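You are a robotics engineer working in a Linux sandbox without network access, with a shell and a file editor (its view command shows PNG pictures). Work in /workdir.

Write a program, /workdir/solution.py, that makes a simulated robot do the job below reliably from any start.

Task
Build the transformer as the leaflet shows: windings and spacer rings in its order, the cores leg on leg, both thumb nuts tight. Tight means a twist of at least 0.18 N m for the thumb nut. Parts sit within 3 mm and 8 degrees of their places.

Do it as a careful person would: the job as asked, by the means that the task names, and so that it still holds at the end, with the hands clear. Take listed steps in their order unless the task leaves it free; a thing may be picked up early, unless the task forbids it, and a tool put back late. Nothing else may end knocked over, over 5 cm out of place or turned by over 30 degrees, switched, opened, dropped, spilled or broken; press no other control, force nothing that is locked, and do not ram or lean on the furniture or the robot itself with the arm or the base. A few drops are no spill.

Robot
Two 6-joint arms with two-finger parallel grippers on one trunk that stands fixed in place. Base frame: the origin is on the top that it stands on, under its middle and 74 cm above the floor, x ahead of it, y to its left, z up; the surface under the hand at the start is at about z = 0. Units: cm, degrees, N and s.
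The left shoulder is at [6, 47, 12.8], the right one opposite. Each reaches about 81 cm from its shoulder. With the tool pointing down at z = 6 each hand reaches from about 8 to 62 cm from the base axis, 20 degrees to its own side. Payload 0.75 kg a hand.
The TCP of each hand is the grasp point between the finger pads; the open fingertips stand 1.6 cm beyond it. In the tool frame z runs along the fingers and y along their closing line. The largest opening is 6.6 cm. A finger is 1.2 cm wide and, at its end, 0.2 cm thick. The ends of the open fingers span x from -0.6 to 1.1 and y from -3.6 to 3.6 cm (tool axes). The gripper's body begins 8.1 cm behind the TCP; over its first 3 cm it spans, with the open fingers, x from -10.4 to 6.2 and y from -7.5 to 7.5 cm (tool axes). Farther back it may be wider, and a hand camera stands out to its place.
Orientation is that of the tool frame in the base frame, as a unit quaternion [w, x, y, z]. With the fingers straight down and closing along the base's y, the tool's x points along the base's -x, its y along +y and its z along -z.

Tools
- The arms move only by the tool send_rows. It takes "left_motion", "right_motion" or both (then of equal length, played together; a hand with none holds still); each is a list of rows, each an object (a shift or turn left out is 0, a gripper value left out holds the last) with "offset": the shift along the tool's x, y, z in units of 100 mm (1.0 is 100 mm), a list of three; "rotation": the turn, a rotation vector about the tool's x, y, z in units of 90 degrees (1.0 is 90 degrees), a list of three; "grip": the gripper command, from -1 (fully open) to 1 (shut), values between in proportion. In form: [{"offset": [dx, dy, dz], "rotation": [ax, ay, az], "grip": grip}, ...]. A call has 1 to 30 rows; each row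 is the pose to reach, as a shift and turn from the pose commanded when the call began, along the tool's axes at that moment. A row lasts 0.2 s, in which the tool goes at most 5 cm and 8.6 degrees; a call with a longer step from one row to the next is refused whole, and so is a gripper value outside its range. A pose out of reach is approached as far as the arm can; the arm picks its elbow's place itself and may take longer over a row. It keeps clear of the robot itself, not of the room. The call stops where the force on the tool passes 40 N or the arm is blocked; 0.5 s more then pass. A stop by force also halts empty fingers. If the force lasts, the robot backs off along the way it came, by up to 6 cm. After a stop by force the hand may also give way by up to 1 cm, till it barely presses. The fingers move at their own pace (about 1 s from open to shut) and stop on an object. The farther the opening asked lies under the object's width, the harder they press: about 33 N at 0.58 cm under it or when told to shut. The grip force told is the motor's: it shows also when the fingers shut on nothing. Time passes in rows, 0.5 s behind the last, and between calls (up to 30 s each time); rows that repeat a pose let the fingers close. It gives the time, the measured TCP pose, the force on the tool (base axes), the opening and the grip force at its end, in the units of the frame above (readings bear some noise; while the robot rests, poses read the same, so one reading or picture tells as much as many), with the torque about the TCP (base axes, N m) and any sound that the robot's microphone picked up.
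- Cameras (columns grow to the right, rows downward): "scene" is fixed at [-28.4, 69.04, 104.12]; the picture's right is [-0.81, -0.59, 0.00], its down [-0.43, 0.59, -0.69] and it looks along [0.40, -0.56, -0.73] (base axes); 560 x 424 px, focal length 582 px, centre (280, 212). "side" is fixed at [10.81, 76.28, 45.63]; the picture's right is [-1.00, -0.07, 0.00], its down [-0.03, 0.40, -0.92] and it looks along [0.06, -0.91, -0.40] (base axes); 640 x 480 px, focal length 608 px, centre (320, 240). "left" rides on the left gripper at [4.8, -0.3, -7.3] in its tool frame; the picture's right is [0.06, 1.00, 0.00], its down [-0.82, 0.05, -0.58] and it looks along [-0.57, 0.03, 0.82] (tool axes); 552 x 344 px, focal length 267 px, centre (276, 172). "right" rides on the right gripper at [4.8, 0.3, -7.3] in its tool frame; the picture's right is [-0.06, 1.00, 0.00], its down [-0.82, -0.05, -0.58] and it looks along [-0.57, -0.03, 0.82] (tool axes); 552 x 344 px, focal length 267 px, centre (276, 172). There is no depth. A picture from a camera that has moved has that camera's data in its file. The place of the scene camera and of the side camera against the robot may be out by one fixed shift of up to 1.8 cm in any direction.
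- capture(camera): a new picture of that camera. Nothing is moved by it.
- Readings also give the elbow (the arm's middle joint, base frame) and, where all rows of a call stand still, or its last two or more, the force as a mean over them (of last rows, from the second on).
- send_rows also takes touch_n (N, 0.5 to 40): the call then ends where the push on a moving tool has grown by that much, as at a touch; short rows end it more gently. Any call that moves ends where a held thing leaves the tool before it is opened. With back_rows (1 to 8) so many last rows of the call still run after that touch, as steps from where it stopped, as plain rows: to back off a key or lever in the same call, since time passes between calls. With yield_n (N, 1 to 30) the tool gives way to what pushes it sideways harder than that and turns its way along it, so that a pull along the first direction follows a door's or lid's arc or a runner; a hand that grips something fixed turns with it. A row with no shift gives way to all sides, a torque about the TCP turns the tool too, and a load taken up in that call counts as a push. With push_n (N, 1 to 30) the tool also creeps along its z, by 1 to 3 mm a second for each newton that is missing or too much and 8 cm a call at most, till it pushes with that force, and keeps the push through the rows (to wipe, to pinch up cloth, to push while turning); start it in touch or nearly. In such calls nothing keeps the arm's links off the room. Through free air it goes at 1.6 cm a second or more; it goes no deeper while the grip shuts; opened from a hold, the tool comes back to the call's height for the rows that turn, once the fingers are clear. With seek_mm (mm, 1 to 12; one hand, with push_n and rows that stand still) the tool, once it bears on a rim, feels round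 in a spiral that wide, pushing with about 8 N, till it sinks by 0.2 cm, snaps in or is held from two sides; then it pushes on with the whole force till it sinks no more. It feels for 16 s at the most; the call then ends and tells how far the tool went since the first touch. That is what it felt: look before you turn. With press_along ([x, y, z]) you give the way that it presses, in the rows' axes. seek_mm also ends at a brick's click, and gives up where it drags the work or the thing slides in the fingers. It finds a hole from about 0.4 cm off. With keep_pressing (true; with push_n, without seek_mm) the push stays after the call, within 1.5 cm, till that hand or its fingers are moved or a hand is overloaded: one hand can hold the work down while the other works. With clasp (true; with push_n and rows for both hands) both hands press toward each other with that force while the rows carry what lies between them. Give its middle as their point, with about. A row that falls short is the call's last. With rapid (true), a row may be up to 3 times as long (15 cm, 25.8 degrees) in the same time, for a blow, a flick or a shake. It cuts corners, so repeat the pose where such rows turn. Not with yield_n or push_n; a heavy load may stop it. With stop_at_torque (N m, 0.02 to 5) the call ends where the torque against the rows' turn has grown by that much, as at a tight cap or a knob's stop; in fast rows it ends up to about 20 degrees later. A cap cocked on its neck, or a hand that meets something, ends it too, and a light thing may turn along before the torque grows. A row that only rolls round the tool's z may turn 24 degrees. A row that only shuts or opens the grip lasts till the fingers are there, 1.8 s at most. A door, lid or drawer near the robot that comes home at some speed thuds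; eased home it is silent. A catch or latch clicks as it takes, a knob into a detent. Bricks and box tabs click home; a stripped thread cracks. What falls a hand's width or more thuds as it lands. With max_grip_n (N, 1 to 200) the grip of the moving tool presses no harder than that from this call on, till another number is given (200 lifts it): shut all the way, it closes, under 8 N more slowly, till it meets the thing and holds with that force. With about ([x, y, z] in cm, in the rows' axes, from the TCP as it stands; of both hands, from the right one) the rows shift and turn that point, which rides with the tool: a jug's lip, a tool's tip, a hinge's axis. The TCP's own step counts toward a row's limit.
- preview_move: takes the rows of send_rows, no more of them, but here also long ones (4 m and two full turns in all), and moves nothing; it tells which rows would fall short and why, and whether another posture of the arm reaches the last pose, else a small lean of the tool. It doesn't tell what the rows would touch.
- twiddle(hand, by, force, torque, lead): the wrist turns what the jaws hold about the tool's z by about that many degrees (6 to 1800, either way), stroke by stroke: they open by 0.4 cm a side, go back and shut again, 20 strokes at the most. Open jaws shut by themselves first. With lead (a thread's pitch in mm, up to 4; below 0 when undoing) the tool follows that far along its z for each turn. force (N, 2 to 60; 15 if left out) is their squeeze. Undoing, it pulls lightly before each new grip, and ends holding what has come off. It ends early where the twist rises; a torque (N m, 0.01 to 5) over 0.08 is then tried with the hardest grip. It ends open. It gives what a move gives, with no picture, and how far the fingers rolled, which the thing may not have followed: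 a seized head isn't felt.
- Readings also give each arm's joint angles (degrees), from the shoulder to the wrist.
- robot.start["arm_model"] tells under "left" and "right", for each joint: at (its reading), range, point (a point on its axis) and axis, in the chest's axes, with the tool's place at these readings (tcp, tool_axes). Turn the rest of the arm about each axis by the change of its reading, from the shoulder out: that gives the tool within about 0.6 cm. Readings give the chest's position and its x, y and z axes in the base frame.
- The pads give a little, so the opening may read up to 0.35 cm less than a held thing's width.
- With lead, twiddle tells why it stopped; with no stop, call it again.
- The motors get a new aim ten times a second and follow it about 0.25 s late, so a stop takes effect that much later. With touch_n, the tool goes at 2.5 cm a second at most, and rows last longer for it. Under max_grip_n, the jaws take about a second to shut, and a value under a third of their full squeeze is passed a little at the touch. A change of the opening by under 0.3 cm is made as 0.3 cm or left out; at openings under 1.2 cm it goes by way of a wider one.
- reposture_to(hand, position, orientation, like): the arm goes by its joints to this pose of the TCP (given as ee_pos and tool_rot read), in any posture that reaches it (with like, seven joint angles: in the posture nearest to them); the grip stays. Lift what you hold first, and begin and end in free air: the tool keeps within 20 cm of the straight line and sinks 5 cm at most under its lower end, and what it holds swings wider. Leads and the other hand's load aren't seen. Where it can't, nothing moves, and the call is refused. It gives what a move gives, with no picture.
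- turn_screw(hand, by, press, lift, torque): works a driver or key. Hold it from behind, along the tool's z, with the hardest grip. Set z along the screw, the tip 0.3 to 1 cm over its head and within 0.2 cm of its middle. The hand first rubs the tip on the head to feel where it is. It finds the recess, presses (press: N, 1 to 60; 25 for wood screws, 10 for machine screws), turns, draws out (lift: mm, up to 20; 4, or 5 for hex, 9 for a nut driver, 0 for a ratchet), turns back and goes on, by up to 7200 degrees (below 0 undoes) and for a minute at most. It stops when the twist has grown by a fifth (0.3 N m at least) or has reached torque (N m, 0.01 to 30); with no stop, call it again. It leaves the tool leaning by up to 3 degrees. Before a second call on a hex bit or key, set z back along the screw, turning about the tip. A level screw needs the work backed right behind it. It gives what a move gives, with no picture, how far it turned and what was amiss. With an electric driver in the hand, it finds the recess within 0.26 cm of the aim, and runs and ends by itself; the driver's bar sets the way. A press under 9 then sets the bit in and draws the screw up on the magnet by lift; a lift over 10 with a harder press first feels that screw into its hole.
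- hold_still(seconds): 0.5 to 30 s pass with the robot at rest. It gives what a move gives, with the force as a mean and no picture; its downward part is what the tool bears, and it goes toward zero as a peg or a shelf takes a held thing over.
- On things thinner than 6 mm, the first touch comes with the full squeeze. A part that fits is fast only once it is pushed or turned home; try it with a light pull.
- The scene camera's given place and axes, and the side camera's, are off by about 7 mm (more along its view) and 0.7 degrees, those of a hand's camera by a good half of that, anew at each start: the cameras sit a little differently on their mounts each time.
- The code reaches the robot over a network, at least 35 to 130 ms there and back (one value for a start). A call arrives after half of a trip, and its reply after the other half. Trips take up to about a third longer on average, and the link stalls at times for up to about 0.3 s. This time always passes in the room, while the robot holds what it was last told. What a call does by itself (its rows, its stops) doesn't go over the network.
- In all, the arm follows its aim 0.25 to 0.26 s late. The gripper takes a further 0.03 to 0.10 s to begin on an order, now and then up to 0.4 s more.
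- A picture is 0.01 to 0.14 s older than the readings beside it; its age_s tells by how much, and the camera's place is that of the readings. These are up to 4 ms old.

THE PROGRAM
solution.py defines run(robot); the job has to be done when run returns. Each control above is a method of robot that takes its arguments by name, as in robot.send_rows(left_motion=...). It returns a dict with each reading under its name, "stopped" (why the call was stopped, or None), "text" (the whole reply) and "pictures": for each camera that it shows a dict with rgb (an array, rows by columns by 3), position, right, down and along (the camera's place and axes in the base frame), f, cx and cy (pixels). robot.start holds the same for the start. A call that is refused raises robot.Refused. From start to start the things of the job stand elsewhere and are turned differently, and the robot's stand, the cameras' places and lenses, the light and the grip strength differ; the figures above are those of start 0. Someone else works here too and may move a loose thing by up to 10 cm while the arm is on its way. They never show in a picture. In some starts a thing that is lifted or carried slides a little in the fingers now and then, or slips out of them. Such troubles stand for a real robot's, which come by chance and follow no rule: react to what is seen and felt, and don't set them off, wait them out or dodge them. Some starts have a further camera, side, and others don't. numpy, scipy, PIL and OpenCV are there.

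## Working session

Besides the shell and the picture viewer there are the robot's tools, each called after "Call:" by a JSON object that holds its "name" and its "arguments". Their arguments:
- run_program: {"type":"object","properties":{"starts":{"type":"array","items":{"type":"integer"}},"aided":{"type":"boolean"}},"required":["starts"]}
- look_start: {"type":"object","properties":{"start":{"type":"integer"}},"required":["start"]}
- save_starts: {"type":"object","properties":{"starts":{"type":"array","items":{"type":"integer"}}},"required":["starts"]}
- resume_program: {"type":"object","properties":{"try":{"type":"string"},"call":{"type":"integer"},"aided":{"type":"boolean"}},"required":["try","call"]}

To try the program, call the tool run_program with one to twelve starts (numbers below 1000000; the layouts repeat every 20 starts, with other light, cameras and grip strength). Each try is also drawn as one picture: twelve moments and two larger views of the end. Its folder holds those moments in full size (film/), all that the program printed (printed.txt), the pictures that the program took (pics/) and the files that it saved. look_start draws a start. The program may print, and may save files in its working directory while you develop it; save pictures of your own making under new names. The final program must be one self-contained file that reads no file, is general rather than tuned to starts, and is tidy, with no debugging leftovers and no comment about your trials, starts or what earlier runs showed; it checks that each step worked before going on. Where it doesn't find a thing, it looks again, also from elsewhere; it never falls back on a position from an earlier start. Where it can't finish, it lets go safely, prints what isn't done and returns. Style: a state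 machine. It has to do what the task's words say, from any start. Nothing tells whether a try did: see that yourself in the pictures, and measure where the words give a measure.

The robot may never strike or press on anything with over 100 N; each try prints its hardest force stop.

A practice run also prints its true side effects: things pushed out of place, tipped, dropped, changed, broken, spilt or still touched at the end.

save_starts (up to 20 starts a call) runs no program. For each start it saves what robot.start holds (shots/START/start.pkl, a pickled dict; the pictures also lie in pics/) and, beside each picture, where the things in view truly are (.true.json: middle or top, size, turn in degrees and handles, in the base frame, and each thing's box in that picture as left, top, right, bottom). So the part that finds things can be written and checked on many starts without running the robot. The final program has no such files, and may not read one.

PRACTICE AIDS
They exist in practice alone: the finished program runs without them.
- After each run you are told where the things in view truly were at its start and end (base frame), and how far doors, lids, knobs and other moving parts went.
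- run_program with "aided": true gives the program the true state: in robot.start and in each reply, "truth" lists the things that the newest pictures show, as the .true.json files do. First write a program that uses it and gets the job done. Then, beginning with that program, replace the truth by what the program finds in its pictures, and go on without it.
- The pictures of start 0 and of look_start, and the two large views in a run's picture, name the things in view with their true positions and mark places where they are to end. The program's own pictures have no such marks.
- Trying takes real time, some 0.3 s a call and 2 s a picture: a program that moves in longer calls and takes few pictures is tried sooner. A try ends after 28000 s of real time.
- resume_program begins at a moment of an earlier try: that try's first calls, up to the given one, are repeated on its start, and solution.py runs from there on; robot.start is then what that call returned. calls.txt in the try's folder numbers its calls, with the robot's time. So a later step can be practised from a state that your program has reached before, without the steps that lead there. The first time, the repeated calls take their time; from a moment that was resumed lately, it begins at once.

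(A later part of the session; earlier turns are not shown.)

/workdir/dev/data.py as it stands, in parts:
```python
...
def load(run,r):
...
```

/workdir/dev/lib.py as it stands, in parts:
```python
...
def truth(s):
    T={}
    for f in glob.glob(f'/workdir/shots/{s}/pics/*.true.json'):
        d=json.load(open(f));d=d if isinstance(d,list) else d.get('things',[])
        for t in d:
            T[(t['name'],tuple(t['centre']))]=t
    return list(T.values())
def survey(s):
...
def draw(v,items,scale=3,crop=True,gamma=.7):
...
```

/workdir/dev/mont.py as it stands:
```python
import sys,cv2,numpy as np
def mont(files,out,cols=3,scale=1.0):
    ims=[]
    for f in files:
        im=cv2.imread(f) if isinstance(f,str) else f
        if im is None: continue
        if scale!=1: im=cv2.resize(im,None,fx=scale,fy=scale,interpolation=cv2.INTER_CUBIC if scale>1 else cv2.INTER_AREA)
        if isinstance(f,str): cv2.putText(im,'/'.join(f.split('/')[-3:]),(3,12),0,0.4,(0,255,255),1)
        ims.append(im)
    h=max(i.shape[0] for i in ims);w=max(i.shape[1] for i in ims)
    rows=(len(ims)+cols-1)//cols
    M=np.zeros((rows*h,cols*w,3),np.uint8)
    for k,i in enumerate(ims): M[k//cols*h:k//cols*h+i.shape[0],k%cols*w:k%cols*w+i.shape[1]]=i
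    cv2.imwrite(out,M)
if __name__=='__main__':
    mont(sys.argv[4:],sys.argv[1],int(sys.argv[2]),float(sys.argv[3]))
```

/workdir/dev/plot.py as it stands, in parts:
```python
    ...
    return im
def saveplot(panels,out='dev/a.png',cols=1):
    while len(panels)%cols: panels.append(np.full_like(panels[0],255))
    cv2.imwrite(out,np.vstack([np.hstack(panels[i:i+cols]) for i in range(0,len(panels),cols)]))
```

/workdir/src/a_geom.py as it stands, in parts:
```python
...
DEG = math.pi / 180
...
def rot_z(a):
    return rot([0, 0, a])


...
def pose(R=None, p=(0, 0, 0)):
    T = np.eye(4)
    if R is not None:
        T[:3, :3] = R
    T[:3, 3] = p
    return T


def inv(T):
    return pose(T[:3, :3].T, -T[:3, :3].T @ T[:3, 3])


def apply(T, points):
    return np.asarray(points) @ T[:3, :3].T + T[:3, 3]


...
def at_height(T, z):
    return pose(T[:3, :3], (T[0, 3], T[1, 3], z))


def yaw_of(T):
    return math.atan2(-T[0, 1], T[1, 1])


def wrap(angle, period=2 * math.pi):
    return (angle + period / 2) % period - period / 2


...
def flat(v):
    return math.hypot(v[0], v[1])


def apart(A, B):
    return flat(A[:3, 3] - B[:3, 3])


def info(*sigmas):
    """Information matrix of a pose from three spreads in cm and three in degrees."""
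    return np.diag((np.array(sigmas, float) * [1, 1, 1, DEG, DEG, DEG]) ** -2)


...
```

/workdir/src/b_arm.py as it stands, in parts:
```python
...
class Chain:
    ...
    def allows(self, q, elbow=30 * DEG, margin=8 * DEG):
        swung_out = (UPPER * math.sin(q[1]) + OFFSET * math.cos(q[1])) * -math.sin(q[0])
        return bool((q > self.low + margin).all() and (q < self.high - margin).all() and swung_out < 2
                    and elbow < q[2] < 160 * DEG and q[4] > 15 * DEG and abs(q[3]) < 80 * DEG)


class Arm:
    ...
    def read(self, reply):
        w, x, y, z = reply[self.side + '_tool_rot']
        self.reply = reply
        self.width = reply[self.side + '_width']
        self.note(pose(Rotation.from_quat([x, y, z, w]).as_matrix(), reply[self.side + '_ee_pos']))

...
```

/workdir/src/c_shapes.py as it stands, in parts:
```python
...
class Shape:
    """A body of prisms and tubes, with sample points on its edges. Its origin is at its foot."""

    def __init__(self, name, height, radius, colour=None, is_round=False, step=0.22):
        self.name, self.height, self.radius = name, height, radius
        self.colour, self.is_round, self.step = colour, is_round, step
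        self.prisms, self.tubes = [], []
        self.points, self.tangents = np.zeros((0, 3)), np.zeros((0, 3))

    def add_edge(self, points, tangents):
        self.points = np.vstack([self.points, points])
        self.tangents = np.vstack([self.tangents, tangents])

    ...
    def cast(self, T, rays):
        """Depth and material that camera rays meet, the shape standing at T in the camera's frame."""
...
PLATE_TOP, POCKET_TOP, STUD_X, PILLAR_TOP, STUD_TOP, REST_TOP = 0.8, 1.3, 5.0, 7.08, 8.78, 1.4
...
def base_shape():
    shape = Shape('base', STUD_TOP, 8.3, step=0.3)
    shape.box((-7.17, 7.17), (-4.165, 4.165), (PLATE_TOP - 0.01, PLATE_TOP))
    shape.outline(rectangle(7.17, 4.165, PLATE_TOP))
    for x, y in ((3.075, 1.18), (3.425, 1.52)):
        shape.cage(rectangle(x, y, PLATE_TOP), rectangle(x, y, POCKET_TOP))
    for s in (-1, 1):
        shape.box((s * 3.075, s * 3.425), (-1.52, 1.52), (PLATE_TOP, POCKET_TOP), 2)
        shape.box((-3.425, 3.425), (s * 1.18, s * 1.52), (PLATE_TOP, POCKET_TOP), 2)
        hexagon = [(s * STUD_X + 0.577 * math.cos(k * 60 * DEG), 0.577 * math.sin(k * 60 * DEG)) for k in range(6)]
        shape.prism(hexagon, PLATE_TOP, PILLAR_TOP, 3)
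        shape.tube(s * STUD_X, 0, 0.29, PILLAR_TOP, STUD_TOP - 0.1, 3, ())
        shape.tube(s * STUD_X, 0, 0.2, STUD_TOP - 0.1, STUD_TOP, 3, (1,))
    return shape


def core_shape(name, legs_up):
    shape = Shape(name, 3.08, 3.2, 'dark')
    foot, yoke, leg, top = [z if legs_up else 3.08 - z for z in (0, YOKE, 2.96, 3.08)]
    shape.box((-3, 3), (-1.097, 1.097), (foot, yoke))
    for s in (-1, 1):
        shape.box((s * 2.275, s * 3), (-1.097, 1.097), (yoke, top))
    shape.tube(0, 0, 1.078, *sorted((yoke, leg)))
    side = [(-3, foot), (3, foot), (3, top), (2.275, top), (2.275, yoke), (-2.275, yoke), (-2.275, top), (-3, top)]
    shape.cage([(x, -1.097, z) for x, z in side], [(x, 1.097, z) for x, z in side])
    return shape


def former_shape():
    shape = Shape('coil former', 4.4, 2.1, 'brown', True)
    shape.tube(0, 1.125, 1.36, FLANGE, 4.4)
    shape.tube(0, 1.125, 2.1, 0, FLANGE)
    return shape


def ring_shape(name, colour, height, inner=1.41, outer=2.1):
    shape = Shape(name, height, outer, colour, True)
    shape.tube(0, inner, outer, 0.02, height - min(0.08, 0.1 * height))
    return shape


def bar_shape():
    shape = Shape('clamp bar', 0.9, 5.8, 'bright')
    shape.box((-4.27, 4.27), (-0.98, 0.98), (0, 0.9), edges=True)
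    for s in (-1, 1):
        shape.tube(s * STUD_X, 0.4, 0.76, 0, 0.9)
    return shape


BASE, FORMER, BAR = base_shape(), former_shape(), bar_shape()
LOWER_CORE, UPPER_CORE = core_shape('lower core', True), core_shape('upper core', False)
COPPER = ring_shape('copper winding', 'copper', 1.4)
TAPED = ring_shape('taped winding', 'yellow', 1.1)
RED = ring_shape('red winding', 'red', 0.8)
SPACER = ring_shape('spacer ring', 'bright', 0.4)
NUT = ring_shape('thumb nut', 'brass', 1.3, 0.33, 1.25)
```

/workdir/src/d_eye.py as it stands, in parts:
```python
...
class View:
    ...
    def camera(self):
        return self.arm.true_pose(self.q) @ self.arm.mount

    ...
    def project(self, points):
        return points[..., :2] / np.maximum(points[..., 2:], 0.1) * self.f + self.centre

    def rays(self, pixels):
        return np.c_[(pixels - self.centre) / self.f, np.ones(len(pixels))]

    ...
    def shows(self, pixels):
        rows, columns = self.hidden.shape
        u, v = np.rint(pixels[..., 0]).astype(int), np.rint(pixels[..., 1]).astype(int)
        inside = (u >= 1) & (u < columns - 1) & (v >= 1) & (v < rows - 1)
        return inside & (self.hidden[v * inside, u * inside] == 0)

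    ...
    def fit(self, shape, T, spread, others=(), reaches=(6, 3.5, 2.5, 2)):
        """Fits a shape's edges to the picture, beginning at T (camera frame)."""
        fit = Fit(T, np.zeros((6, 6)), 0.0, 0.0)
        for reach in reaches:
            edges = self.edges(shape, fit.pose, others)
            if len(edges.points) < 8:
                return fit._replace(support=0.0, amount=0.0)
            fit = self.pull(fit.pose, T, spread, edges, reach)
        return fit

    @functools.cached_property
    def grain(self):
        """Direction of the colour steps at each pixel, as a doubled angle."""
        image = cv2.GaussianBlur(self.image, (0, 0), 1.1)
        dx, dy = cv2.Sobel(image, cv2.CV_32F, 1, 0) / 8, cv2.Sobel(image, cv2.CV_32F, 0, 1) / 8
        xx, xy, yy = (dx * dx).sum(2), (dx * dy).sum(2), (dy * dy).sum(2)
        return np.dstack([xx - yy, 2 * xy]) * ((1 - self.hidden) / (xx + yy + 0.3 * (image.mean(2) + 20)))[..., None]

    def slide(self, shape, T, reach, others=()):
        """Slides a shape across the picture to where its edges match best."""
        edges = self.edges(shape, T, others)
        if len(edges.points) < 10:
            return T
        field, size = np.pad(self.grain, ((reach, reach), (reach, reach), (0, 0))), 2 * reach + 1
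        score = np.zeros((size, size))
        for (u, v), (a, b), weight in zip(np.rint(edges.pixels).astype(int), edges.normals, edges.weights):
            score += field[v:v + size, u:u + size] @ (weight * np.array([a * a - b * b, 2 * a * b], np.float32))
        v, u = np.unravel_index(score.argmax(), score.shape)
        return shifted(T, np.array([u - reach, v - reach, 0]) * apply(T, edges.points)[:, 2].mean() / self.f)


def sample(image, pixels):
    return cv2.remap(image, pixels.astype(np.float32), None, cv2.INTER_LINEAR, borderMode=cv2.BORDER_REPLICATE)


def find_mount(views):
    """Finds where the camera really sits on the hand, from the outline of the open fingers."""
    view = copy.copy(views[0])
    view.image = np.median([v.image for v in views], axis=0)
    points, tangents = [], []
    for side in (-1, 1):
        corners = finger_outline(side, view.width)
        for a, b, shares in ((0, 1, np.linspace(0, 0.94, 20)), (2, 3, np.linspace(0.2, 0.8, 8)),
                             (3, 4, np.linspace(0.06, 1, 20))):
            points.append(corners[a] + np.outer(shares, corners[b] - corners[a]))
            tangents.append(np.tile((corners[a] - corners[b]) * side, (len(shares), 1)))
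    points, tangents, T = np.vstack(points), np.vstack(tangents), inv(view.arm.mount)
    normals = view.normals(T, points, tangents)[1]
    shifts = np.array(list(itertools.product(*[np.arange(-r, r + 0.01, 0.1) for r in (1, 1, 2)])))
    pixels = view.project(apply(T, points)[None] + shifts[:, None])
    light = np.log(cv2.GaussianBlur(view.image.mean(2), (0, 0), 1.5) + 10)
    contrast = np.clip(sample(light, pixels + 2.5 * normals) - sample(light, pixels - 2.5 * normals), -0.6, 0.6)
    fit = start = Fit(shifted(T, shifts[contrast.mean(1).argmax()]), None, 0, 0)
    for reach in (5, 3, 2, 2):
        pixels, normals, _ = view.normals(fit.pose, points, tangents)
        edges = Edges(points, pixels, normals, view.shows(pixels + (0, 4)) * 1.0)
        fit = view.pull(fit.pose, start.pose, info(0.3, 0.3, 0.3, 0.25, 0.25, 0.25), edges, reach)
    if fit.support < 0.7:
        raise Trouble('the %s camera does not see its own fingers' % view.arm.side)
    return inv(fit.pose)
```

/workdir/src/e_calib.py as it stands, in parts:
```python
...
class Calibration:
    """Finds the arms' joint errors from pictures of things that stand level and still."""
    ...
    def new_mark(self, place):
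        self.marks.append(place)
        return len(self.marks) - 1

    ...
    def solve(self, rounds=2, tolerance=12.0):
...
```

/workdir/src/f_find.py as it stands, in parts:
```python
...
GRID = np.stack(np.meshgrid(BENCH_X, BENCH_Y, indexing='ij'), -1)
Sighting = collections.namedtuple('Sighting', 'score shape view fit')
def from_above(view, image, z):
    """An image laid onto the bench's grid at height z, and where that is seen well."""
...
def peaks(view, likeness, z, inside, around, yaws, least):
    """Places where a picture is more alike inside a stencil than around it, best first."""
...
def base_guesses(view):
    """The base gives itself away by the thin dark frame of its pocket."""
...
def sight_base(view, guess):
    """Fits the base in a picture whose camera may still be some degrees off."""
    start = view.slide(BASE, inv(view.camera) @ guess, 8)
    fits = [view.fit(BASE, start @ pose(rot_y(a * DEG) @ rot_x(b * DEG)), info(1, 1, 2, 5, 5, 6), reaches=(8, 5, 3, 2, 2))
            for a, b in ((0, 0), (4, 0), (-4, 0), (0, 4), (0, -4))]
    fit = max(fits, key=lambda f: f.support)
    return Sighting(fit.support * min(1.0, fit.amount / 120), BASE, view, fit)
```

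```bash
cd /workdir; cat >> src/f_find.py <<'E'


def find_base(views):
    """All good sightings of the base in these pictures, best first."""
    guesses = sorted([(score, view, guess) for view in views for score, guess in base_guesses(view)],
                     key=lambda item: -item[0])
    found = sorted([sight_base(view, guess) for _, view, guess in guesses[:10]], key=lambda s: -s.score)
    return [s for s in found if s.score > 0.87 and apart(seen_at(s), seen_at(found[0])) < 9]


def seen_at(sighting):
    return sighting.view.camera @ sighting.fit.pose


def levelled(T, z=0.0):
    return pose(rot_z(yaw_of(T)), (T[0, 3], T[1, 3], z))


def alike(shape, fit, T):
    """The same fit, turned about the shape's own axis as near to T as its symmetry allows."""
    turn = yaw_of(inv(fit.pose) @ T)
    spin = rot_z(turn if shape.is_round else turn - wrap(turn, math.pi))
    both = np.kron(np.eye(2), spin)
    return fit._replace(pose=fit.pose @ pose(spin), information=both.T @ fit.information @ both)
E
cat >> dev/lib.py <<'E'
def calibrated(s):
    f=f'/workdir/dev/cal{s}.pkl';arms,V=survey(s)
    if os.path.exists(f):
        E,B=pickle.load(open(f,'rb'))
        for a,e in zip(arms,E):a.errors=e
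        return arms,V,B
    F=find_base(V);C=Calibration(arms);m=C.new_mark(levelled(seen_at(F[0])))
    for x in F: C.add(x.view,BASE,alike(BASE,x.fit,inv(x.view.camera)@C.marks[m]),m)
    C.solve(3,1e4);C.solve(4)
    pickle.dump(([a.errors for a in arms],C.marks[m]),open(f,'wb'));return arms,V,C.marks[m]
NAMES={'coil former':FORMER,'copper winding':COPPER,'taped winding':TAPED,'red winding':RED,'spacer ring':SPACER,'thumb nut':NUT,'clamp bar':BAR}
def true_parts(s):
    out=[]
    for t in truth(s):
        sh=(UPPER_CORE if t['tilt']>90 else LOWER_CORE) if t['name']=='ferrite core' else NAMES.get(t['name'])
        if sh: out.append((sh,pose(rot_z(t['yaw']*DEG),[*t['centre'][:2],1.4 if sh in(RED,SPACER) else 0])))
    return out
E
cat > /tmp/t.py <<'E'
exec(open('/workdir/dev/lib.py').read())
from plot import *
D=[]
for s in range(20):
    arms,V,B=calibrated(s)
    tab={}
    for A in arms:
        px=[]
        for v in V:
            if v.arm is A:
                top,seen=from_above(v,v.image,0);px.append(top[seen&(GRID[...,0]>12)&(GRID[...,0]<40)&(abs(GRID[...,1])<30)][::20])
        tab[A]=np.median(np.vstack(px),0)
    err=[]
    for sh,T in true_parts(s):
        for v in V:
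            P=inv(v.camera)@T
            if not v.shows(v.project(P[:3,3])) or P[2,3]<1: continue
            f=v.fit(sh,v.slide(sh,P,8),info(1,1,.2,.5,.5,5))
            if f.support<.7 or f.amount<15: continue
            err.append(apart(v.camera@f.pose,T))
            uv=np.argwhere(v.hidden==0)[:,::-1];uv=uv[np.abs(uv-v.project(f.pose[:3,3])).max(1)<70]
            m=np.zeros(v.hidden.shape,'u1');m[uv[:,1],uv[:,0]]=sh.cast(f.pose,v.rays(uv))[1]>0;m=cv2.erode(m,np.ones((2,2),'u1'))
            D.append((s,sh.name,v.image[m>0]/tab[v.arm],f.support))
    for v in V:
        top,seen=from_above(v,v.image,0);D.append((s,'table',top[seen&(GRID[...,0]>12)&(GRID[...,0]<40)&(GRID[...,1]<20)&(GRID[...,1]>-50)][::50]/tab[v.arm],1))
    print(s,B[:2,3],[t['centre'][:2] for t in truth(s) if 'base' in t['name']],[tab[a].round() for a in arms],'err %.2f max %.2f'%(np.median(err),max(err)) if err else '')
pickle.dump(D,open('/tmp/D.pkl','wb'))
E
python /tmp/t.py; cat > /tmp/t2.py <<'E'
import pickle,numpy as np,cv2
D=pickle.load(open('/tmp/D.pkl','rb'));np.set_printoptions(precision=2,suppress=True,linewidth=200)
for n in sorted({d[1] for d in D}):
    E=[d for d in D if d[1]==n and len(d[2])>5]
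    def feat(x): l=np.log(x+.03);return np.c_[l.max(1),l[:,0]-l[:,2],l[:,0]-l[:,1]]
    M=np.array([np.median(feat(d[2]),0) for d in E]);A=feat(np.vstack([d[2] for d in E]))
    print('%-15s n%3d sup5%% %.2f'%(n,len(E),np.percentile([d[3] for d in E],5)),*['%s med%s px%s'%(k,np.percentile(M[:,i],[0,50,100]),np.percentile(A[:,i],[10,90])) for i,k in enumerate(['L','R/B','R/G'])])
E
python /tmp/t2.py
```

```text
0 [30.26  2.18] [] [array([101., 121., 138.], dtype=float32), array([116., 131., 148.], dtype=float32)] 
1 [30.   -0.41] [[29.0, -0.3]] [array([ 87.,  94., 104.], dtype=float32), array([102., 111., 124.], dtype=float32)] err 0.97 max 1.19
2 [23.32 -2.74] [[23.3, -2.5]] [array([108., 122., 139.], dtype=float32), array([106., 117., 132.], dtype=float32)] err 0.33 max 0.54
3 [ 33.21 -13.23] [[33.0, -14.1]] [array([114., 120., 130.], dtype=float32), array([120., 128., 139.], dtype=float32)] err 1.02 max 1.58
4 [16.01  3.93] [] [array([ 94., 109., 127.], dtype=float32), array([104., 119., 138.], dtype=float32)] 
5 [ 35.68 -10.22] [] [array([ 90., 105., 124.], dtype=float32), array([100., 124., 147.], dtype=float32)] 
6 [27.65  6.34] [[28.0, 5.9]] [array([ 84.,  99., 118.], dtype=float32), array([ 80.,  95., 115.], dtype=float32)] err 0.58 max 0.74
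7 [22.87 -1.2 ] [[23.4, -1.1]] [array([ 90., 103., 120.], dtype=float32), array([ 94., 112., 132.], dtype=float32)] err 0.39 max 0.74
8 [32.06 -6.45] [[32.7, -7.1]] [array([105., 121., 145.], dtype=float32), array([108., 121., 139.], dtype=float32)] err 0.74 max 1.31
9 [27.98  3.49] [[27.6, 3.5]] [array([ 97., 111., 128.], dtype=float32), array([ 99., 118., 144.], dtype=float32)] err 0.49 max 0.72
10 [29.56 -6.06] [[29.2, -5.5]] [array([105., 117., 136.], dtype=float32), array([102., 117., 140.], dtype=float32)] err 0.69 max 1.08
11 [ 6.4  23.07] [] [array([102., 114., 134.], dtype=float32), array([ 99., 113., 132.], dtype=float32)] 
12 [27.44  5.73] [[27.7, 4.9]] [array([115., 121., 131.], dtype=float32), array([137., 145., 158.], dtype=float32)] err 0.85 max 1.30
13 [39.74 -1.17] [] [array([100., 107., 117.], dtype=float32), array([104., 113., 126.], dtype=float32)] 
14 [29.74  0.21] [] [array([116., 129., 149.], dtype=float32), array([124., 136., 157.], dtype=float32)] 
15 [25.85 -6.65] [[26.2, -6.7]] [array([ 94., 109., 129.], dtype=float32), array([101., 112., 128.], dtype=float32)] err 0.27 max 0.64
16 [31.76 -6.05] [] [array([103., 121., 143.], dtype=float32), array([ 94., 108., 127.], dtype=float32)] 
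17 [30.3   2.73] [[31.0, 2.4]] [array([ 82.,  93., 108.], dtype=float32), array([ 98., 109., 129.], dtype=float32)] err 0.71 max 0.90
18 [33.13 -0.58] [] [array([104., 123., 145.], dtype=float32), array([ 95., 110., 128.], dtype=float32)] 
19 [22.78  0.5 ] [[23.0, 0.4]] [array([100., 103., 108.], dtype=float32), array([104., 109., 115.], dtype=float32)] err 0.21 max 0.46
clamp bar       n 35 sup5% 0.84 L med[0.27 0.56 0.87] px[0.16 0.84] R/B med[0.11 0.14 0.25] px[0.11 0.22] R/G med[0.06 0.07 0.11] px[0.05 0.1 ]
coil former     n 54 sup5% 0.77 L med[-1.03 -0.66 -0.16] px[-1.68 -0.18] R/B med[0.31 0.54 0.77] px[0.27 0.81] R/G med[0.23 0.42 0.55] px[0.21 0.59]
copper winding  n 63 sup5% 0.76 L med[0.11 0.48 0.83] px[-0.45  0.7 ] R/B med[0.9  1.21 1.28] px[0.84 1.37] R/G med[0.43 0.57 0.61] px[0.45 0.64]
lower core      n 58 sup5% 0.95 L med[-1.76 -0.91 -0.47] px[-1.62 -0.38] R/B med[-0.08  0.06  0.09] px[-0.03  0.11] R/G med[-0.01  0.06  0.07] px[0.01 0.09]
red winding     n 76 sup5% 0.77 L med[0.11 0.26 0.47] px[-0.06  0.4 ] R/B med[1.13 1.21 1.29] px[0.87 1.33] R/G med[1.05 1.12 1.19] px[0.82 1.23]
spacer ring     n118 sup5% 0.88 L med[0.38 0.69 0.96] px[0.5  0.81] R/B med[0.14 0.22 0.26] px[0.18 0.25] R/G med[0.06 0.1  0.12] px[0.08 0.11]
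table           n238 sup5% 1.00 L med[-0.32  0.01  0.17] px[-0.28  0.21] R/B med[-0.03 -0.01  0.04] px[-0.03  0.12] R/G med[-0.02 -0.    0.03] px[-0.02  0.06]
taped winding   n 58 sup5% 0.75 L med[0.27 0.64 0.89] px[-0.14  0.78] R/B med[0.55 1.06 1.15] px[0.78 1.2 ] R/G med[0.09 0.15 0.16] px[0.12 0.16]
thumb nut       n 96 sup5% 0.77 L med[-0.19  0.3   0.97] px[-0.33  0.7 ] R/B med[-0.02  1.2   1.26] px[0.56 1.31] R/G med[-0.02  0.33  0.34] px[0.17 0.35]
upper core      n 48 sup5% 0.80 L med[-1.45 -0.45 -0.26] px[-1.  -0.3] R/B med[0.01 0.09 0.1 ] px[0.03 0.11] R/G med[0.03 0.07 0.08] px[0.04 0.09]
```

```bash
cd /workdir; python - <<'E'
s=open('src/d_eye.py').read()
s=s.replace('''    @functools.cached_property
    def grain(self):''','''    @functools.cached_property
    def colours(self):
        """How much each pixel looks like each material, judged against the bench's own colour."""
        r, g, b = np.log(self.image / self.arm.bench_colour + 0.03).transpose(2, 0, 1)
        light, warm = np.maximum(r, np.maximum(g, b)), r - b
        hue, vivid = (r - g) / np.maximum(warm, 0.2), ramp(warm, 0.45, 0.75)
        tint = cv2.blur(warm, (3, 3))
        return {
            'yellow': vivid * ramp(hue, 0.25, 0.19),
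            'brass': vivid * ramp(hue, 0.41, 0.35),
            'copper': vivid * ramp(hue, 0.33, 0.39) * ramp(hue, 0.72, 0.62),
            'red': vivid * ramp(hue, 0.65, 0.78) * ramp(light, -0.45, -0.2),
            'brown': ramp(r - g, 0.12, 0.24) * ramp(light, 0.1, -0.1) * ramp(hue, 0.4, 0.55),
            'dark': ramp(2.5 * np.clip(tint, 0, 0.1) - light, 0.25, 0.55) * ramp(r - g, 0.24, 0.14),
            'bright': ramp(np.minimum(r, b), -0.1, 0.7) * (1 - vivid),
            'bench': ramp(np.abs(tint), 0.09, 0.05) * ramp(light, -0.75, -0.6) * ramp(light, 0.55, 0.4)}

    def covered(self, shape, T):
        """A mask of the pixels that a shape at T would cover."""
        mask = np.zeros_like(self.hidden)
        outline = self.project(apply(T, shape.points))
        low = np.maximum(outline.min(0) - 2, 0).astype(int)
        high = np.clip(outline.max(0) + 3, low, mask.shape[::-1]).astype(int)
        pixels = np.mgrid[low[0]:high[0], low[1]:high[1]].reshape(2, -1).T
        mask[pixels[:, 1], pixels[:, 0]] = shape.cast(T, self.rays(pixels))[1] > 0
        return mask

    def mean(self, colour, mask):
        chosen = (mask > 0) & (self.hidden == 0)
        return float(self.colours[colour][chosen].sum() / (chosen.sum() + 3))

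    @functools.cached_property
    def grain(self):''')
s=s.replace('''def find_mount(views):''','''def ramp(values, zero, one):
    return np.clip((values - zero) / (one - zero), 0, 1)


def grown(mask, by):
    disc = cv2.getStructuringElement(cv2.MORPH_ELLIPSE, (2 * abs(by) + 1,) * 2)
    return (cv2.dilate if by > 0 else cv2.erode)(mask.astype(np.uint8), disc)


def find_mount(views):''')
open('src/d_eye.py','w').write(s)
s=open('src/c_shapes.py').read()
s=s.replace('''    def __init__(self, name, height, radius, colour=None, is_round=False, step=0.22):
        self.name, self.height, self.radius = name, height, radius
        self.colour, self.is_round, self.step = colour, is_round, step
''','''    def __init__(self, name, size, colour=None, bore=None, step=0.22):
        self.name, self.colour, self.bore, self.step = name, colour, bore, step
        self.length, self.width, self.height = size[0] / 2, size[1] / 2, size[2]
        self.is_round = bore is not None
''')
s=s.replace('''    def add_edge(self''','''    def outside(self, x, y):
        """How far points lie outside the footprint."""
        if self.is_round:
            return np.hypot(x, y) - self.width
        return np.maximum(np.abs(x) - self.length, np.abs(y) - self.width)

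    def add_edge(self''')
s=s.replace("Shape('base', STUD_TOP, 8.3, step=0.3)","Shape('base', (14.34, 8.33, STUD_TOP), step=0.3)")
s=s.replace("Shape(name, 3.08, 3.2, 'dark')","Shape(name, (6, 2.194, 3.08), 'dark')")
s=s.replace("Shape('coil former', 4.4, 2.1, 'brown', True)","Shape('coil former', (4.2, 4.2, 4.4), 'brown', 0)")
s=s.replace("Shape(name, height, outer, colour, True)","Shape(name, (2 * outer, 2 * outer, height), colour, inner)")
s=s.replace("Shape('clamp bar', 0.9, 5.8, 'bright')","Shape('clamp bar', (11.5, 1.96, 0.9), 'bright')")
open('src/c_shapes.py','w').write(s)
s=open('src/f_find.py').read()
s+='''

def bench_colour(views):
    middle = (GRID[..., 0] > 12) & (GRID[..., 0] < 40) & (np.abs(GRID[..., 1]) < 28)
    tops = [from_above(view, view.image, 0) for view in views]
    return np.median(np.vstack([top[seen & middle] for top, seen in tops]), axis=0)


def judge(view, shape, fit):
    """Scores a fit by its edges, by the colour within it and by how much of it is in sight."""
    if fit.amount == 0:
        return Sighting(0.0, shape, view, fit)
    mask = view.covered(shape, fit.pose)
    core = grown(mask, -1) if grown(mask, -1).sum() > 0.3 * mask.sum() else mask
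    contrast = view.mean(shape.colour, core) - view.mean(shape.colour, grown(mask, 4) - grown(mask, 2))
    sight = view.shows(view.project(apply(fit.pose, shape.points))).mean()
    full = 0.35 if shape.colour == 'bright' else 0.7
    return Sighting(fit.support * float(ramp(contrast, 0, full) * ramp(sight, 0.2, 0.85)), shape, view, fit)


def sight_part(view, shape, guess, turns=(0,), reach=8):
    """Fits a part that stands level near guess."""
    starts = [view.slide(shape, inv(view.camera) @ guess @ pose(rot_z(turn * DEG)), reach) for turn in turns]
    spread = info(1, 1, 0.25, 0.6, 0.6, 10)
    return max([judge(view, shape, view.fit(shape, T, spread, reaches=(4, 2.5, 2))) for T in starts],
               key=lambda s: s.score)


def part_sightings(view, shape, z):
    """Everything in a picture that looks like this part, standing at height z amid bare bench."""
    wall = shape.width - (shape.bore or -1)
    yaws = [0.0] if shape.is_round else np.arange(0, 180, 60 / shape.length) * DEG
    guesses = peaks(view, view.colours[shape.colour], z + 0.6 * shape.height,
                    lambda x, y: (shape.outside(x, y) < 0) & (shape.outside(x, y) > -wall),
                    lambda x, y: (np.abs(shape.outside(x, y) - 0.9) < 0.5) | (shape.outside(x, y) < -wall - 0.4),
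                    yaws, 0.2)
    circle = np.linspace(0, 2 * math.pi, 40, endpoint=False)
    found = []
    for _, guess in guesses[:12]:
        around = np.vstack([np.c_[np.cos(circle) * (shape.length + gap), np.sin(circle) * (shape.width + gap), 0 * circle]
                            for gap in ((3, 4.5) if z else (1.5, 2.5))])
        pixels = view.project(apply(inv(view.camera) @ guess, around))
        bare = sample(view.colours['bench'], pixels[None])[0][view.shows(pixels)]
        if bare.sum() > 0.2 * len(bare):
            turns = (0,) if shape.is_round else (0, -7, 7) if shape is BAR else (0, -18, 18, -36, 36)
            found.append(sight_part(view, shape, at_height(guess, z), turns))
    return [s for s in found if s.score > 0.35]
'''
open('src/f_find.py','w').write(s)
s=open('dev/lib.py').read()
s=s.replace("    if os.path.exists(f):\n","    for a in arms: a.bench_colour=bench_colour([v for v in V if v.arm is a])\n    if os.path.exists(f):\n")
open('dev/lib.py','w').write(s)
E
cat > /tmp/t.py <<'E'
exec(open('/workdir/dev/lib.py').read())
for s in map(int,sys.argv[1:]):
    arms,V,B=calibrated(s);t0=time.time();TP=true_parts(s);line='%d'%s
    for sh,z in ((LOWER_CORE,0),(UPPER_CORE,0),(FORMER,0),(COPPER,0),(TAPED,0),(RED,1.4),(SPACER,1.4),(BAR,0),(NUT,0)):
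        S=sorted([x for v in V for x in part_sightings(v,sh,z)],key=lambda x:-x.score);G=[]
        for x in S:
            for g in G:
                if apart(seen_at(x),seen_at(g[0]))<2.5: g.append(x);break
            else: G.append([x])
        line+=' |'+sh.name[:3]
        for g in G[:3]:
            ok=any(t is sh and apart(T,seen_at(g[0]))<2.5 for t,T in TP)
            line+=' %s%s%.2f/%.2f(%d)'%('+' if ok else '' if not TP else '-','' if ok else '%d,%d:'%tuple(seen_at(g[0])[:2,3]),g[0].score,g[1].score if len(g)>1 else 0,len(g))
    print(line,'%.0fs'%(time.time()-t0),flush=True)
E
python /tmp/t.py 0 1 2 3 4 5 6 7 8 9 > /tmp/o1 & python /tmp/t.py 10 11 12 13 14 15 16 17 18 19 > /tmp/o2; wait; cat /tmp/o1 /tmp/o2
```

```text
0 |low 15,-2:0.99/0.98(4) 12,25:0.64/0.55(2) 51,-27:0.62/0.48(2) |upp 11,25:0.98/0.61(2) 15,-2:0.79/0.60(3) 50,-27:0.77/0.59(2) |coi 40,4:0.97/0.95(8) |cop 33,17:0.90/0.88(5) |tap 23,20:0.90/0.90(4) |red 40,-10:0.94/0.87(7) |spa 32,-10:1.00/1.00(6) 32,-17:1.00/1.00(7) |cla 13,13:0.97/0.97(2) 52,54:0.71/0.00(1) 28,7:0.71/0.62(8) |thu 21,-27:1.00/1.00(3) 19,-14:0.88/0.86(2) 35,45:0.48/0.36(2) 22s
1 |low +0.99/0.98(3) -27,17:0.62/0.61(4) -53,41:0.46/0.00(1) |upp +1.00/0.98(4) -17,-9:0.93/0.91(3) -53,-34:0.44/0.39(3) |coi +0.86/0.86(6) |cop +0.95/0.92(8) |tap +0.96/0.90(4) |red +0.98/0.97(6) |spa +1.00/1.00(5) +1.00/1.00(5) -28,43:0.46/0.00(1) |cla +1.00/1.00(3) -50,4:0.73/0.71(7) -50,-3:0.71/0.64(4) |thu +0.98/0.96(3) +0.97/0.92(2) -36,29:0.38/0.37(2) 23s
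2 |low -15,12:0.69/0.58(3) +0.68/0.64(6) -38,3:0.60/0.00(1) |upp +0.88/0.79(3) -47,51:0.54/0.00(1) -37,6:0.53/0.48(3) |coi +0.99/0.95(3) |cop +0.91/0.00(1) |tap +1.00/0.98(4) |red +0.90/0.87(5) |spa +1.00/1.00(4) +1.00/1.00(4) |cla +0.95/0.89(3) -44,19:0.73/0.67(5) -44,21:0.68/0.00(1) |thu +1.00/0.99(5) +0.99/0.97(3) 19s
3 |low +1.00/1.00(7) -10,3:0.64/0.64(6) -35,-35:0.45/0.00(1) |upp +0.93/0.93(6) -45,17:0.83/0.81(6) -38,53:0.41/0.00(1) |coi +0.96/0.96(5) |cop +0.95/0.92(4) |tap +0.93/0.90(4) |red +0.95/0.95(6) |spa +1.00/1.00(4) +1.00/1.00(5) -27,44:0.50/0.49(2) |cla +1.00/0.99(3) -26,50:0.73/0.67(4) -32,47:0.66/0.52(3) |thu +1.00/0.95(4) +1.00/0.41(2) -35,30:0.54/0.40(3) 24s
4 |low 36,17:0.99/0.99(5) 10,31:0.76/0.71(2) 48,-17:0.53/0.38(2) |upp 10,31:0.96/0.85(2) 36,17:0.73/0.69(5) 50,-18:0.46/0.37(2) |coi 29,15:0.93/0.89(4) |cop 34,30:0.97/0.97(5) |tap |red 36,-1:0.89/0.83(4) |spa 29,-9:1.00/0.89(4) 29,-2:0.98/0.96(4) |cla 32,-25:0.99/0.99(5) 45,12:0.75/0.71(5) 49,-2:0.74/0.00(1) |thu 24,-25:1.00/1.00(4) 20,-6:0.99/0.95(4) 18s
5 |low 16,25:0.99/0.97(3) 24,9:0.78/0.67(4) 40,51:0.48/0.35(2) |upp 24,9:1.00/1.00(4) 16,25:0.82/0.74(3) 13,-50:0.47/0.00(1) |coi 20,-9:1.00/1.00(3) |cop 17,0:0.94/0.93(4) |tap 47,13:0.93/0.92(6) |red 38,-26:0.96/0.95(6) 52,-27:0.36/0.00(1) |spa 34,-35:1.00/1.00(5) 31,-29:1.00/1.00(5) 28,43:0.54/0.44(2) |cla 33,-48:0.78/0.50(2) 55,38:0.74/0.59(3) 53,-20:0.70/0.63(4) |thu 14,-36:1.00/0.97(3) 35,-43:0.96/0.91(3) 36,30:0.43/0.41(3) 22s
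6 |low +0.99/0.97(4) -23,18:0.77/0.74(4) -13,-44:0.44/0.38(2) |upp +0.97/0.97(4) -44,34:0.62/0.61(4) -47,51:0.44/0.00(1) |coi +0.94/0.82(3) |cop +0.91/0.91(5) |tap +0.80/0.77(5) |red +0.91/0.85(2) -34,-11:0.85/0.85(5) |spa -25,-17:1.00/1.00(4) +0.87/0.84(2) -27,-9:0.73/0.42(2) |cla +0.90/0.71(2) -25,8:0.67/0.63(5) -19,47:0.67/0.00(1) |thu -47,-17:0.96/0.92(6) +0.89/0.87(2) -10,0:0.83/0.76(2) 21s
7 |low +1.00/0.88(5) -17,15:0.71/0.67(3) -41,-21:0.44/0.43(4) |upp +0.99/0.95(3) -33,13:0.69/0.62(5) -41,-21:0.57/0.51(4) |coi +0.91/0.90(7) |cop +0.94/0.93(7) |tap +0.89/0.85(8) |red +0.92/0.90(8) |spa +1.00/1.00(8) +1.00/1.00(6) |cla +1.00/1.00(4) -53,51:0.77/0.58(2) -53,11:0.68/0.67(7) |thu +0.99/0.83(6) +0.97/0.92(7) -40,41:0.38/0.00(1) 22s
8 |low +1.00/0.95(3) -24,16:0.83/0.69(4) -24,13:0.48/0.00(1) |upp +1.00/0.98(4) -7,17:0.74/0.71(3) -0,-4:0.54/0.00(1) |coi +0.96/0.86(6) |cop +0.97/0.97(6) |tap +0.93/0.92(6) |red +0.96/0.95(5) |spa +1.00/1.00(4) +1.00/1.00(5) -26,43:0.36/0.35(2) |cla +0.96/0.86(5) -30,-3:0.68/0.56(2) -48,-12:0.68/0.57(10) |thu +1.00/1.00(7) +0.97/0.39(2) -35,30:0.35/0.00(1) 21s
9 |low +0.98/0.96(3) -31,34:0.59/0.53(2) -1,-2:0.45/0.00(1) |upp +0.98/0.92(2) -18,16:0.89/0.84(3) -0,-2:0.56/0.00(1) |coi +0.91/0.00(1) |cop +0.94/0.90(4) |tap +0.80/0.80(4) |red +0.90/0.83(6) |spa +1.00/0.87(6) +1.00/1.00(6) |cla -48,55:0.77/0.00(1) +0.69/0.64(5) -25,9:0.65/0.64(8) |thu +1.00/1.00(6) +0.97/0.91(2) -30,45:0.42/0.36(2) 17s
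10 |low +1.00/0.98(5) -64,-30:0.55/0.53(4) -47,-28:0.49/0.45(3) |upp -32,19:0.78/0.71(5) +0.70/0.63(3) -64,-30:0.60/0.58(4) |coi +0.86/0.86(5) |cop +0.83/0.80(3) |tap +0.89/0.89(4) |red +0.95/0.94(6) |spa +1.00/1.00(4) +1.00/1.00(4) |cla +0.97/0.96(2) -49,44:0.67/0.49(2) -46,13:0.58/0.57(7) |thu +1.00/1.00(6) +0.93/0.83(3) 21s
11 |low 9,4:0.99/0.98(4) 28,33:0.70/0.65(3) 0,-2:0.55/0.00(1) |upp 28,33:0.99/0.98(3) 10,2:0.81/0.78(4) 0,-2:0.58/0.00(1) |coi 38,32:0.97/0.96(4) |cop 22,2:0.96/0.91(3) 21,5:0.84/0.83(4) |tap 28,21:0.89/0.87(5) |red 35,-13:0.95/0.94(8) |spa 29,-11:1.00/0.94(6) 26,-17:1.00/1.00(7) |cla 3,24:0.79/0.52(2) 48,23:0.79/0.73(6) 40,-33:0.78/0.71(5) |thu 29,0:1.00/0.81(6) 36,6:1.00/0.99(6) 36,4:0.72/0.00(1) 23s
12 |low +0.99/0.98(6) -33,25:0.75/0.71(5) -4,-1:0.44/0.41(2) |upp -16,-2:0.99/0.91(6) +0.89/0.88(5) -54,-14:0.45/0.00(1) |coi +0.88/0.84(2) |cop +0.97/0.96(9) |tap +1.00/1.00(5) |red +0.84/0.83(9) |spa +1.00/1.00(6) +1.00/1.00(7) -45,27:0.39/0.00(1) |cla +0.88/0.75(5) -45,16:0.68/0.64(6) -26,2:0.63/0.58(2) |thu +1.00/1.00(4) +0.96/0.95(3) -34,46:0.35/0.00(1) 23s
13 |low 47,-13:0.97/0.95(14) 28,14:0.67/0.64(4) 57,-38:0.60/0.00(1) |upp 28,14:0.99/0.99(4) 47,-13:0.71/0.67(14) 56,46:0.62/0.37(2) |coi 49,20:1.00/1.00(6) |cop 23,24:0.84/0.83(4) |tap 21,7:0.90/0.87(5) |red 44,-19:0.93/0.93(7) 56,-27:0.41/0.36(2) |spa 37,-26:1.00/1.00(6) 37,-19:1.00/1.00(6) |cla 24,-26:1.00/1.00(4) 58,43:0.81/0.77(2) 54,0:0.77/0.61(5) |thu 45,-36:0.96/0.94(6) 31,-30:0.95/0.92(5) 41,36:0.56/0.47(3) 23s
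14 |low 14,5:0.99/0.98(4) 23,24:0.80/0.76(4) 0,-2:0.50/0.00(1) |upp 23,24:0.99/0.99(4) 14,5:0.79/0.69(4) 0,-2:0.51/0.00(1) |coi 9,25:0.86/0.84(2) |cop 13,-4:0.94/0.44(2) |tap 8,10:0.91/0.87(3) |red 35,-18:0.91/0.89(6) |spa 28,-26:1.00/1.00(4) 28,-19:1.00/1.00(4) 13,-4:0.69/0.00(1) |cla 11,-14:0.84/0.62(4) 31,3:0.65/0.48(4) 48,44:0.63/0.53(2) |thu 17,-24:1.00/1.00(3) 34,-38:0.93/0.77(4) 20s
15 |low +0.99/0.99(6) -29,13:0.65/0.63(5) -29,8:0.56/0.00(1) |upp +1.00/1.00(5) -26,6:0.72/0.68(6) -29,8:0.60/0.40(2) |coi +0.97/0.96(8) |cop +0.94/0.93(4) |tap +0.90/0.79(6) |red +0.89/0.89(8) -50,-20:0.37/0.35(2) |spa +1.00/1.00(5) +1.00/1.00(6) -26,48:0.53/0.38(2) |cla +0.86/0.81(2) -33,50:0.68/0.00(1) -52,-12:0.67/0.64(3) |thu +1.00/0.94(7) +1.00/0.99(4) -35,36:0.43/0.40(2) 23s
16 |low 15,-5:0.99/0.98(4) 22,9:0.72/0.70(6) 36,-26:0.48/0.00(1) |upp 22,9:0.99/0.97(6) 15,-6:0.96/0.82(4) 3,-2:0.47/0.45(2) |coi 23,2:0.98/0.94(5) |cop 33,6:0.98/0.93(7) |tap 13,16:0.53/0.44(3) |red 38,-18:0.94/0.93(8) |spa 34,-27:1.00/1.00(6) 32,-20:1.00/1.00(5) 26,48:0.42/0.00(1) |cla 19,-19:1.00/0.99(4) 32,-2:0.72/0.51(3) 47,17:0.72/0.68(5) |thu 9,-4:0.89/0.88(4) 9,-22:0.86/0.84(2) 34,35:0.41/0.00(1) 23s
17 |low +1.00/0.99(6) -25,16:0.80/0.76(4) -59,-24:0.75/0.67(6) |upp +1.00/0.96(4) -36,25:0.70/0.68(6) -57,-24:0.70/0.69(5) |coi +0.85/0.83(6) |cop +0.95/0.94(6) |tap +0.85/0.85(3) |red +0.85/0.83(7) |spa +1.00/0.85(4) +1.00/1.00(4) -52,16:0.41/0.00(1) |cla +0.98/0.98(5) -56,49:0.72/0.00(1) -57,-9:0.71/0.00(1) |thu +1.00/1.00(3) +0.95/0.79(3) -39,40:0.36/0.00(1) 21s
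18 |low 15,34:0.96/0.88(3) 35,34:0.79/0.76(4) 37,-19:0.60/0.48(3) |upp 35,34:1.00/1.00(4) 38,-19:0.71/0.60(3) 15,33:0.63/0.60(2) |coi 33,17:0.95/0.93(5) |cop 18,11:0.78/0.75(2) |tap 27,7:0.84/0.79(5) |red 39,-11:0.89/0.87(7) |spa 32,-18:1.00/1.00(5) 31,-11:1.00/0.99(4) 57,29:0.37/0.00(1) |cla 24,49:0.84/0.79(2) 53,1:0.78/0.00(1) 49,17:0.76/0.74(5) |thu 20,-24:1.00/1.00(3) 5,-7:0.88/0.53(2) 35,46:0.47/0.37(2) 18s
19 |low +0.99/0.97(6) -38,20:0.71/0.69(6) -57,-12:0.52/0.39(2) |upp +0.98/0.97(6) -45,-3:0.69/0.68(6) -57,-12:0.49/0.00(1) |coi +0.80/0.70(6) |cop +0.90/0.88(6) |tap +0.94/0.85(4) |red +0.94/0.94(8) |spa +1.00/1.00(8) +1.00/1.00(6) -32,53:0.52/0.00(1) |cla +0.91/0.69(5) -29,43:0.79/0.77(4) -52,24:0.75/0.71(6) |thu +0.96/0.94(5) +0.93/0.86(4) -40,40:0.43/0.00(1) 20s
```

```bash
cd /workdir; cat > /tmp/t2.py <<'E'
exec(open('/workdir/dev/lib.py').read())
ims=[]
for s,sh,p in ((2,LOWER_CORE,(37,6)),(10,UPPER_CORE,(12,19)),(4,TAPED,(17,16)),(16,TAPED,(13,16)),(9,BAR,(10,-20)),(5,BAR,(33,-48))):
    arms,V,B=calibrated(s);n=0
    for v in V:
        uv=v.project(apply(inv(v.camera),[*p,0.5]))
        if not v.shows(uv) or n>=5: continue
        S=[x for x in part_sightings(v,sh,0) if flat(seen_at(x)[:2,3]-p)<4]
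        im=draw(v,[(sh,S[0].fit.pose)] if S else [],3,False)
        im=cv2.getRectSubPix(im,(260,200),tuple(uv*3));cv2.putText(im,'%d %.2f %.2f'%(s,S[0].score,S[0].fit.support) if S else 'none',(3,14),0,.5,(0,255,255),1);ims.append(im);n+=1
        if sh is TAPED: 
            c=np.log(v.image/v.arm.bench_colour+.03)[int(uv[1])-16:int(uv[1])+16,int(uv[0])-16:int(uv[0])+16].reshape(-1,3)
            if len(c):c=c[c[:,0]>np.percentile(c[:,0],85)].mean(0);print(s,c,c[0]-c[2],c[0]-c[1],v.arm.bench_colour)
    ims+=[np.zeros((200,260,3),'u1')]*(5-n)
mont(ims,'dev/a.png',5)
E
python /tmp/t2.py
```

```text
4 [0.94 0.8  0.36] 0.5790274 0.13814127 [ 93.01 107.73 126.25]
4 [0.89 0.75 0.29] 0.6063329 0.13830918 [ 93.01 107.73 126.25]
16 [0.89 0.74 0.18] 0.70507383 0.14911771 [103.98 122.12 143.78]
16 [0.87 0.72 0.21] 0.65663177 0.14701152 [103.98 122.12 143.78]
16 [0.88 0.73 0.28] 0.5990859 0.15009612 [103.98 122.12 143.78]
16 [ 0.74  0.6  -0.02] 0.7615916 0.13750446 [ 95.48 109.63 128.75]
16 [0.82 0.68 0.07] 0.74656034 0.1373254 [ 95.48 109.63 128.75]
```

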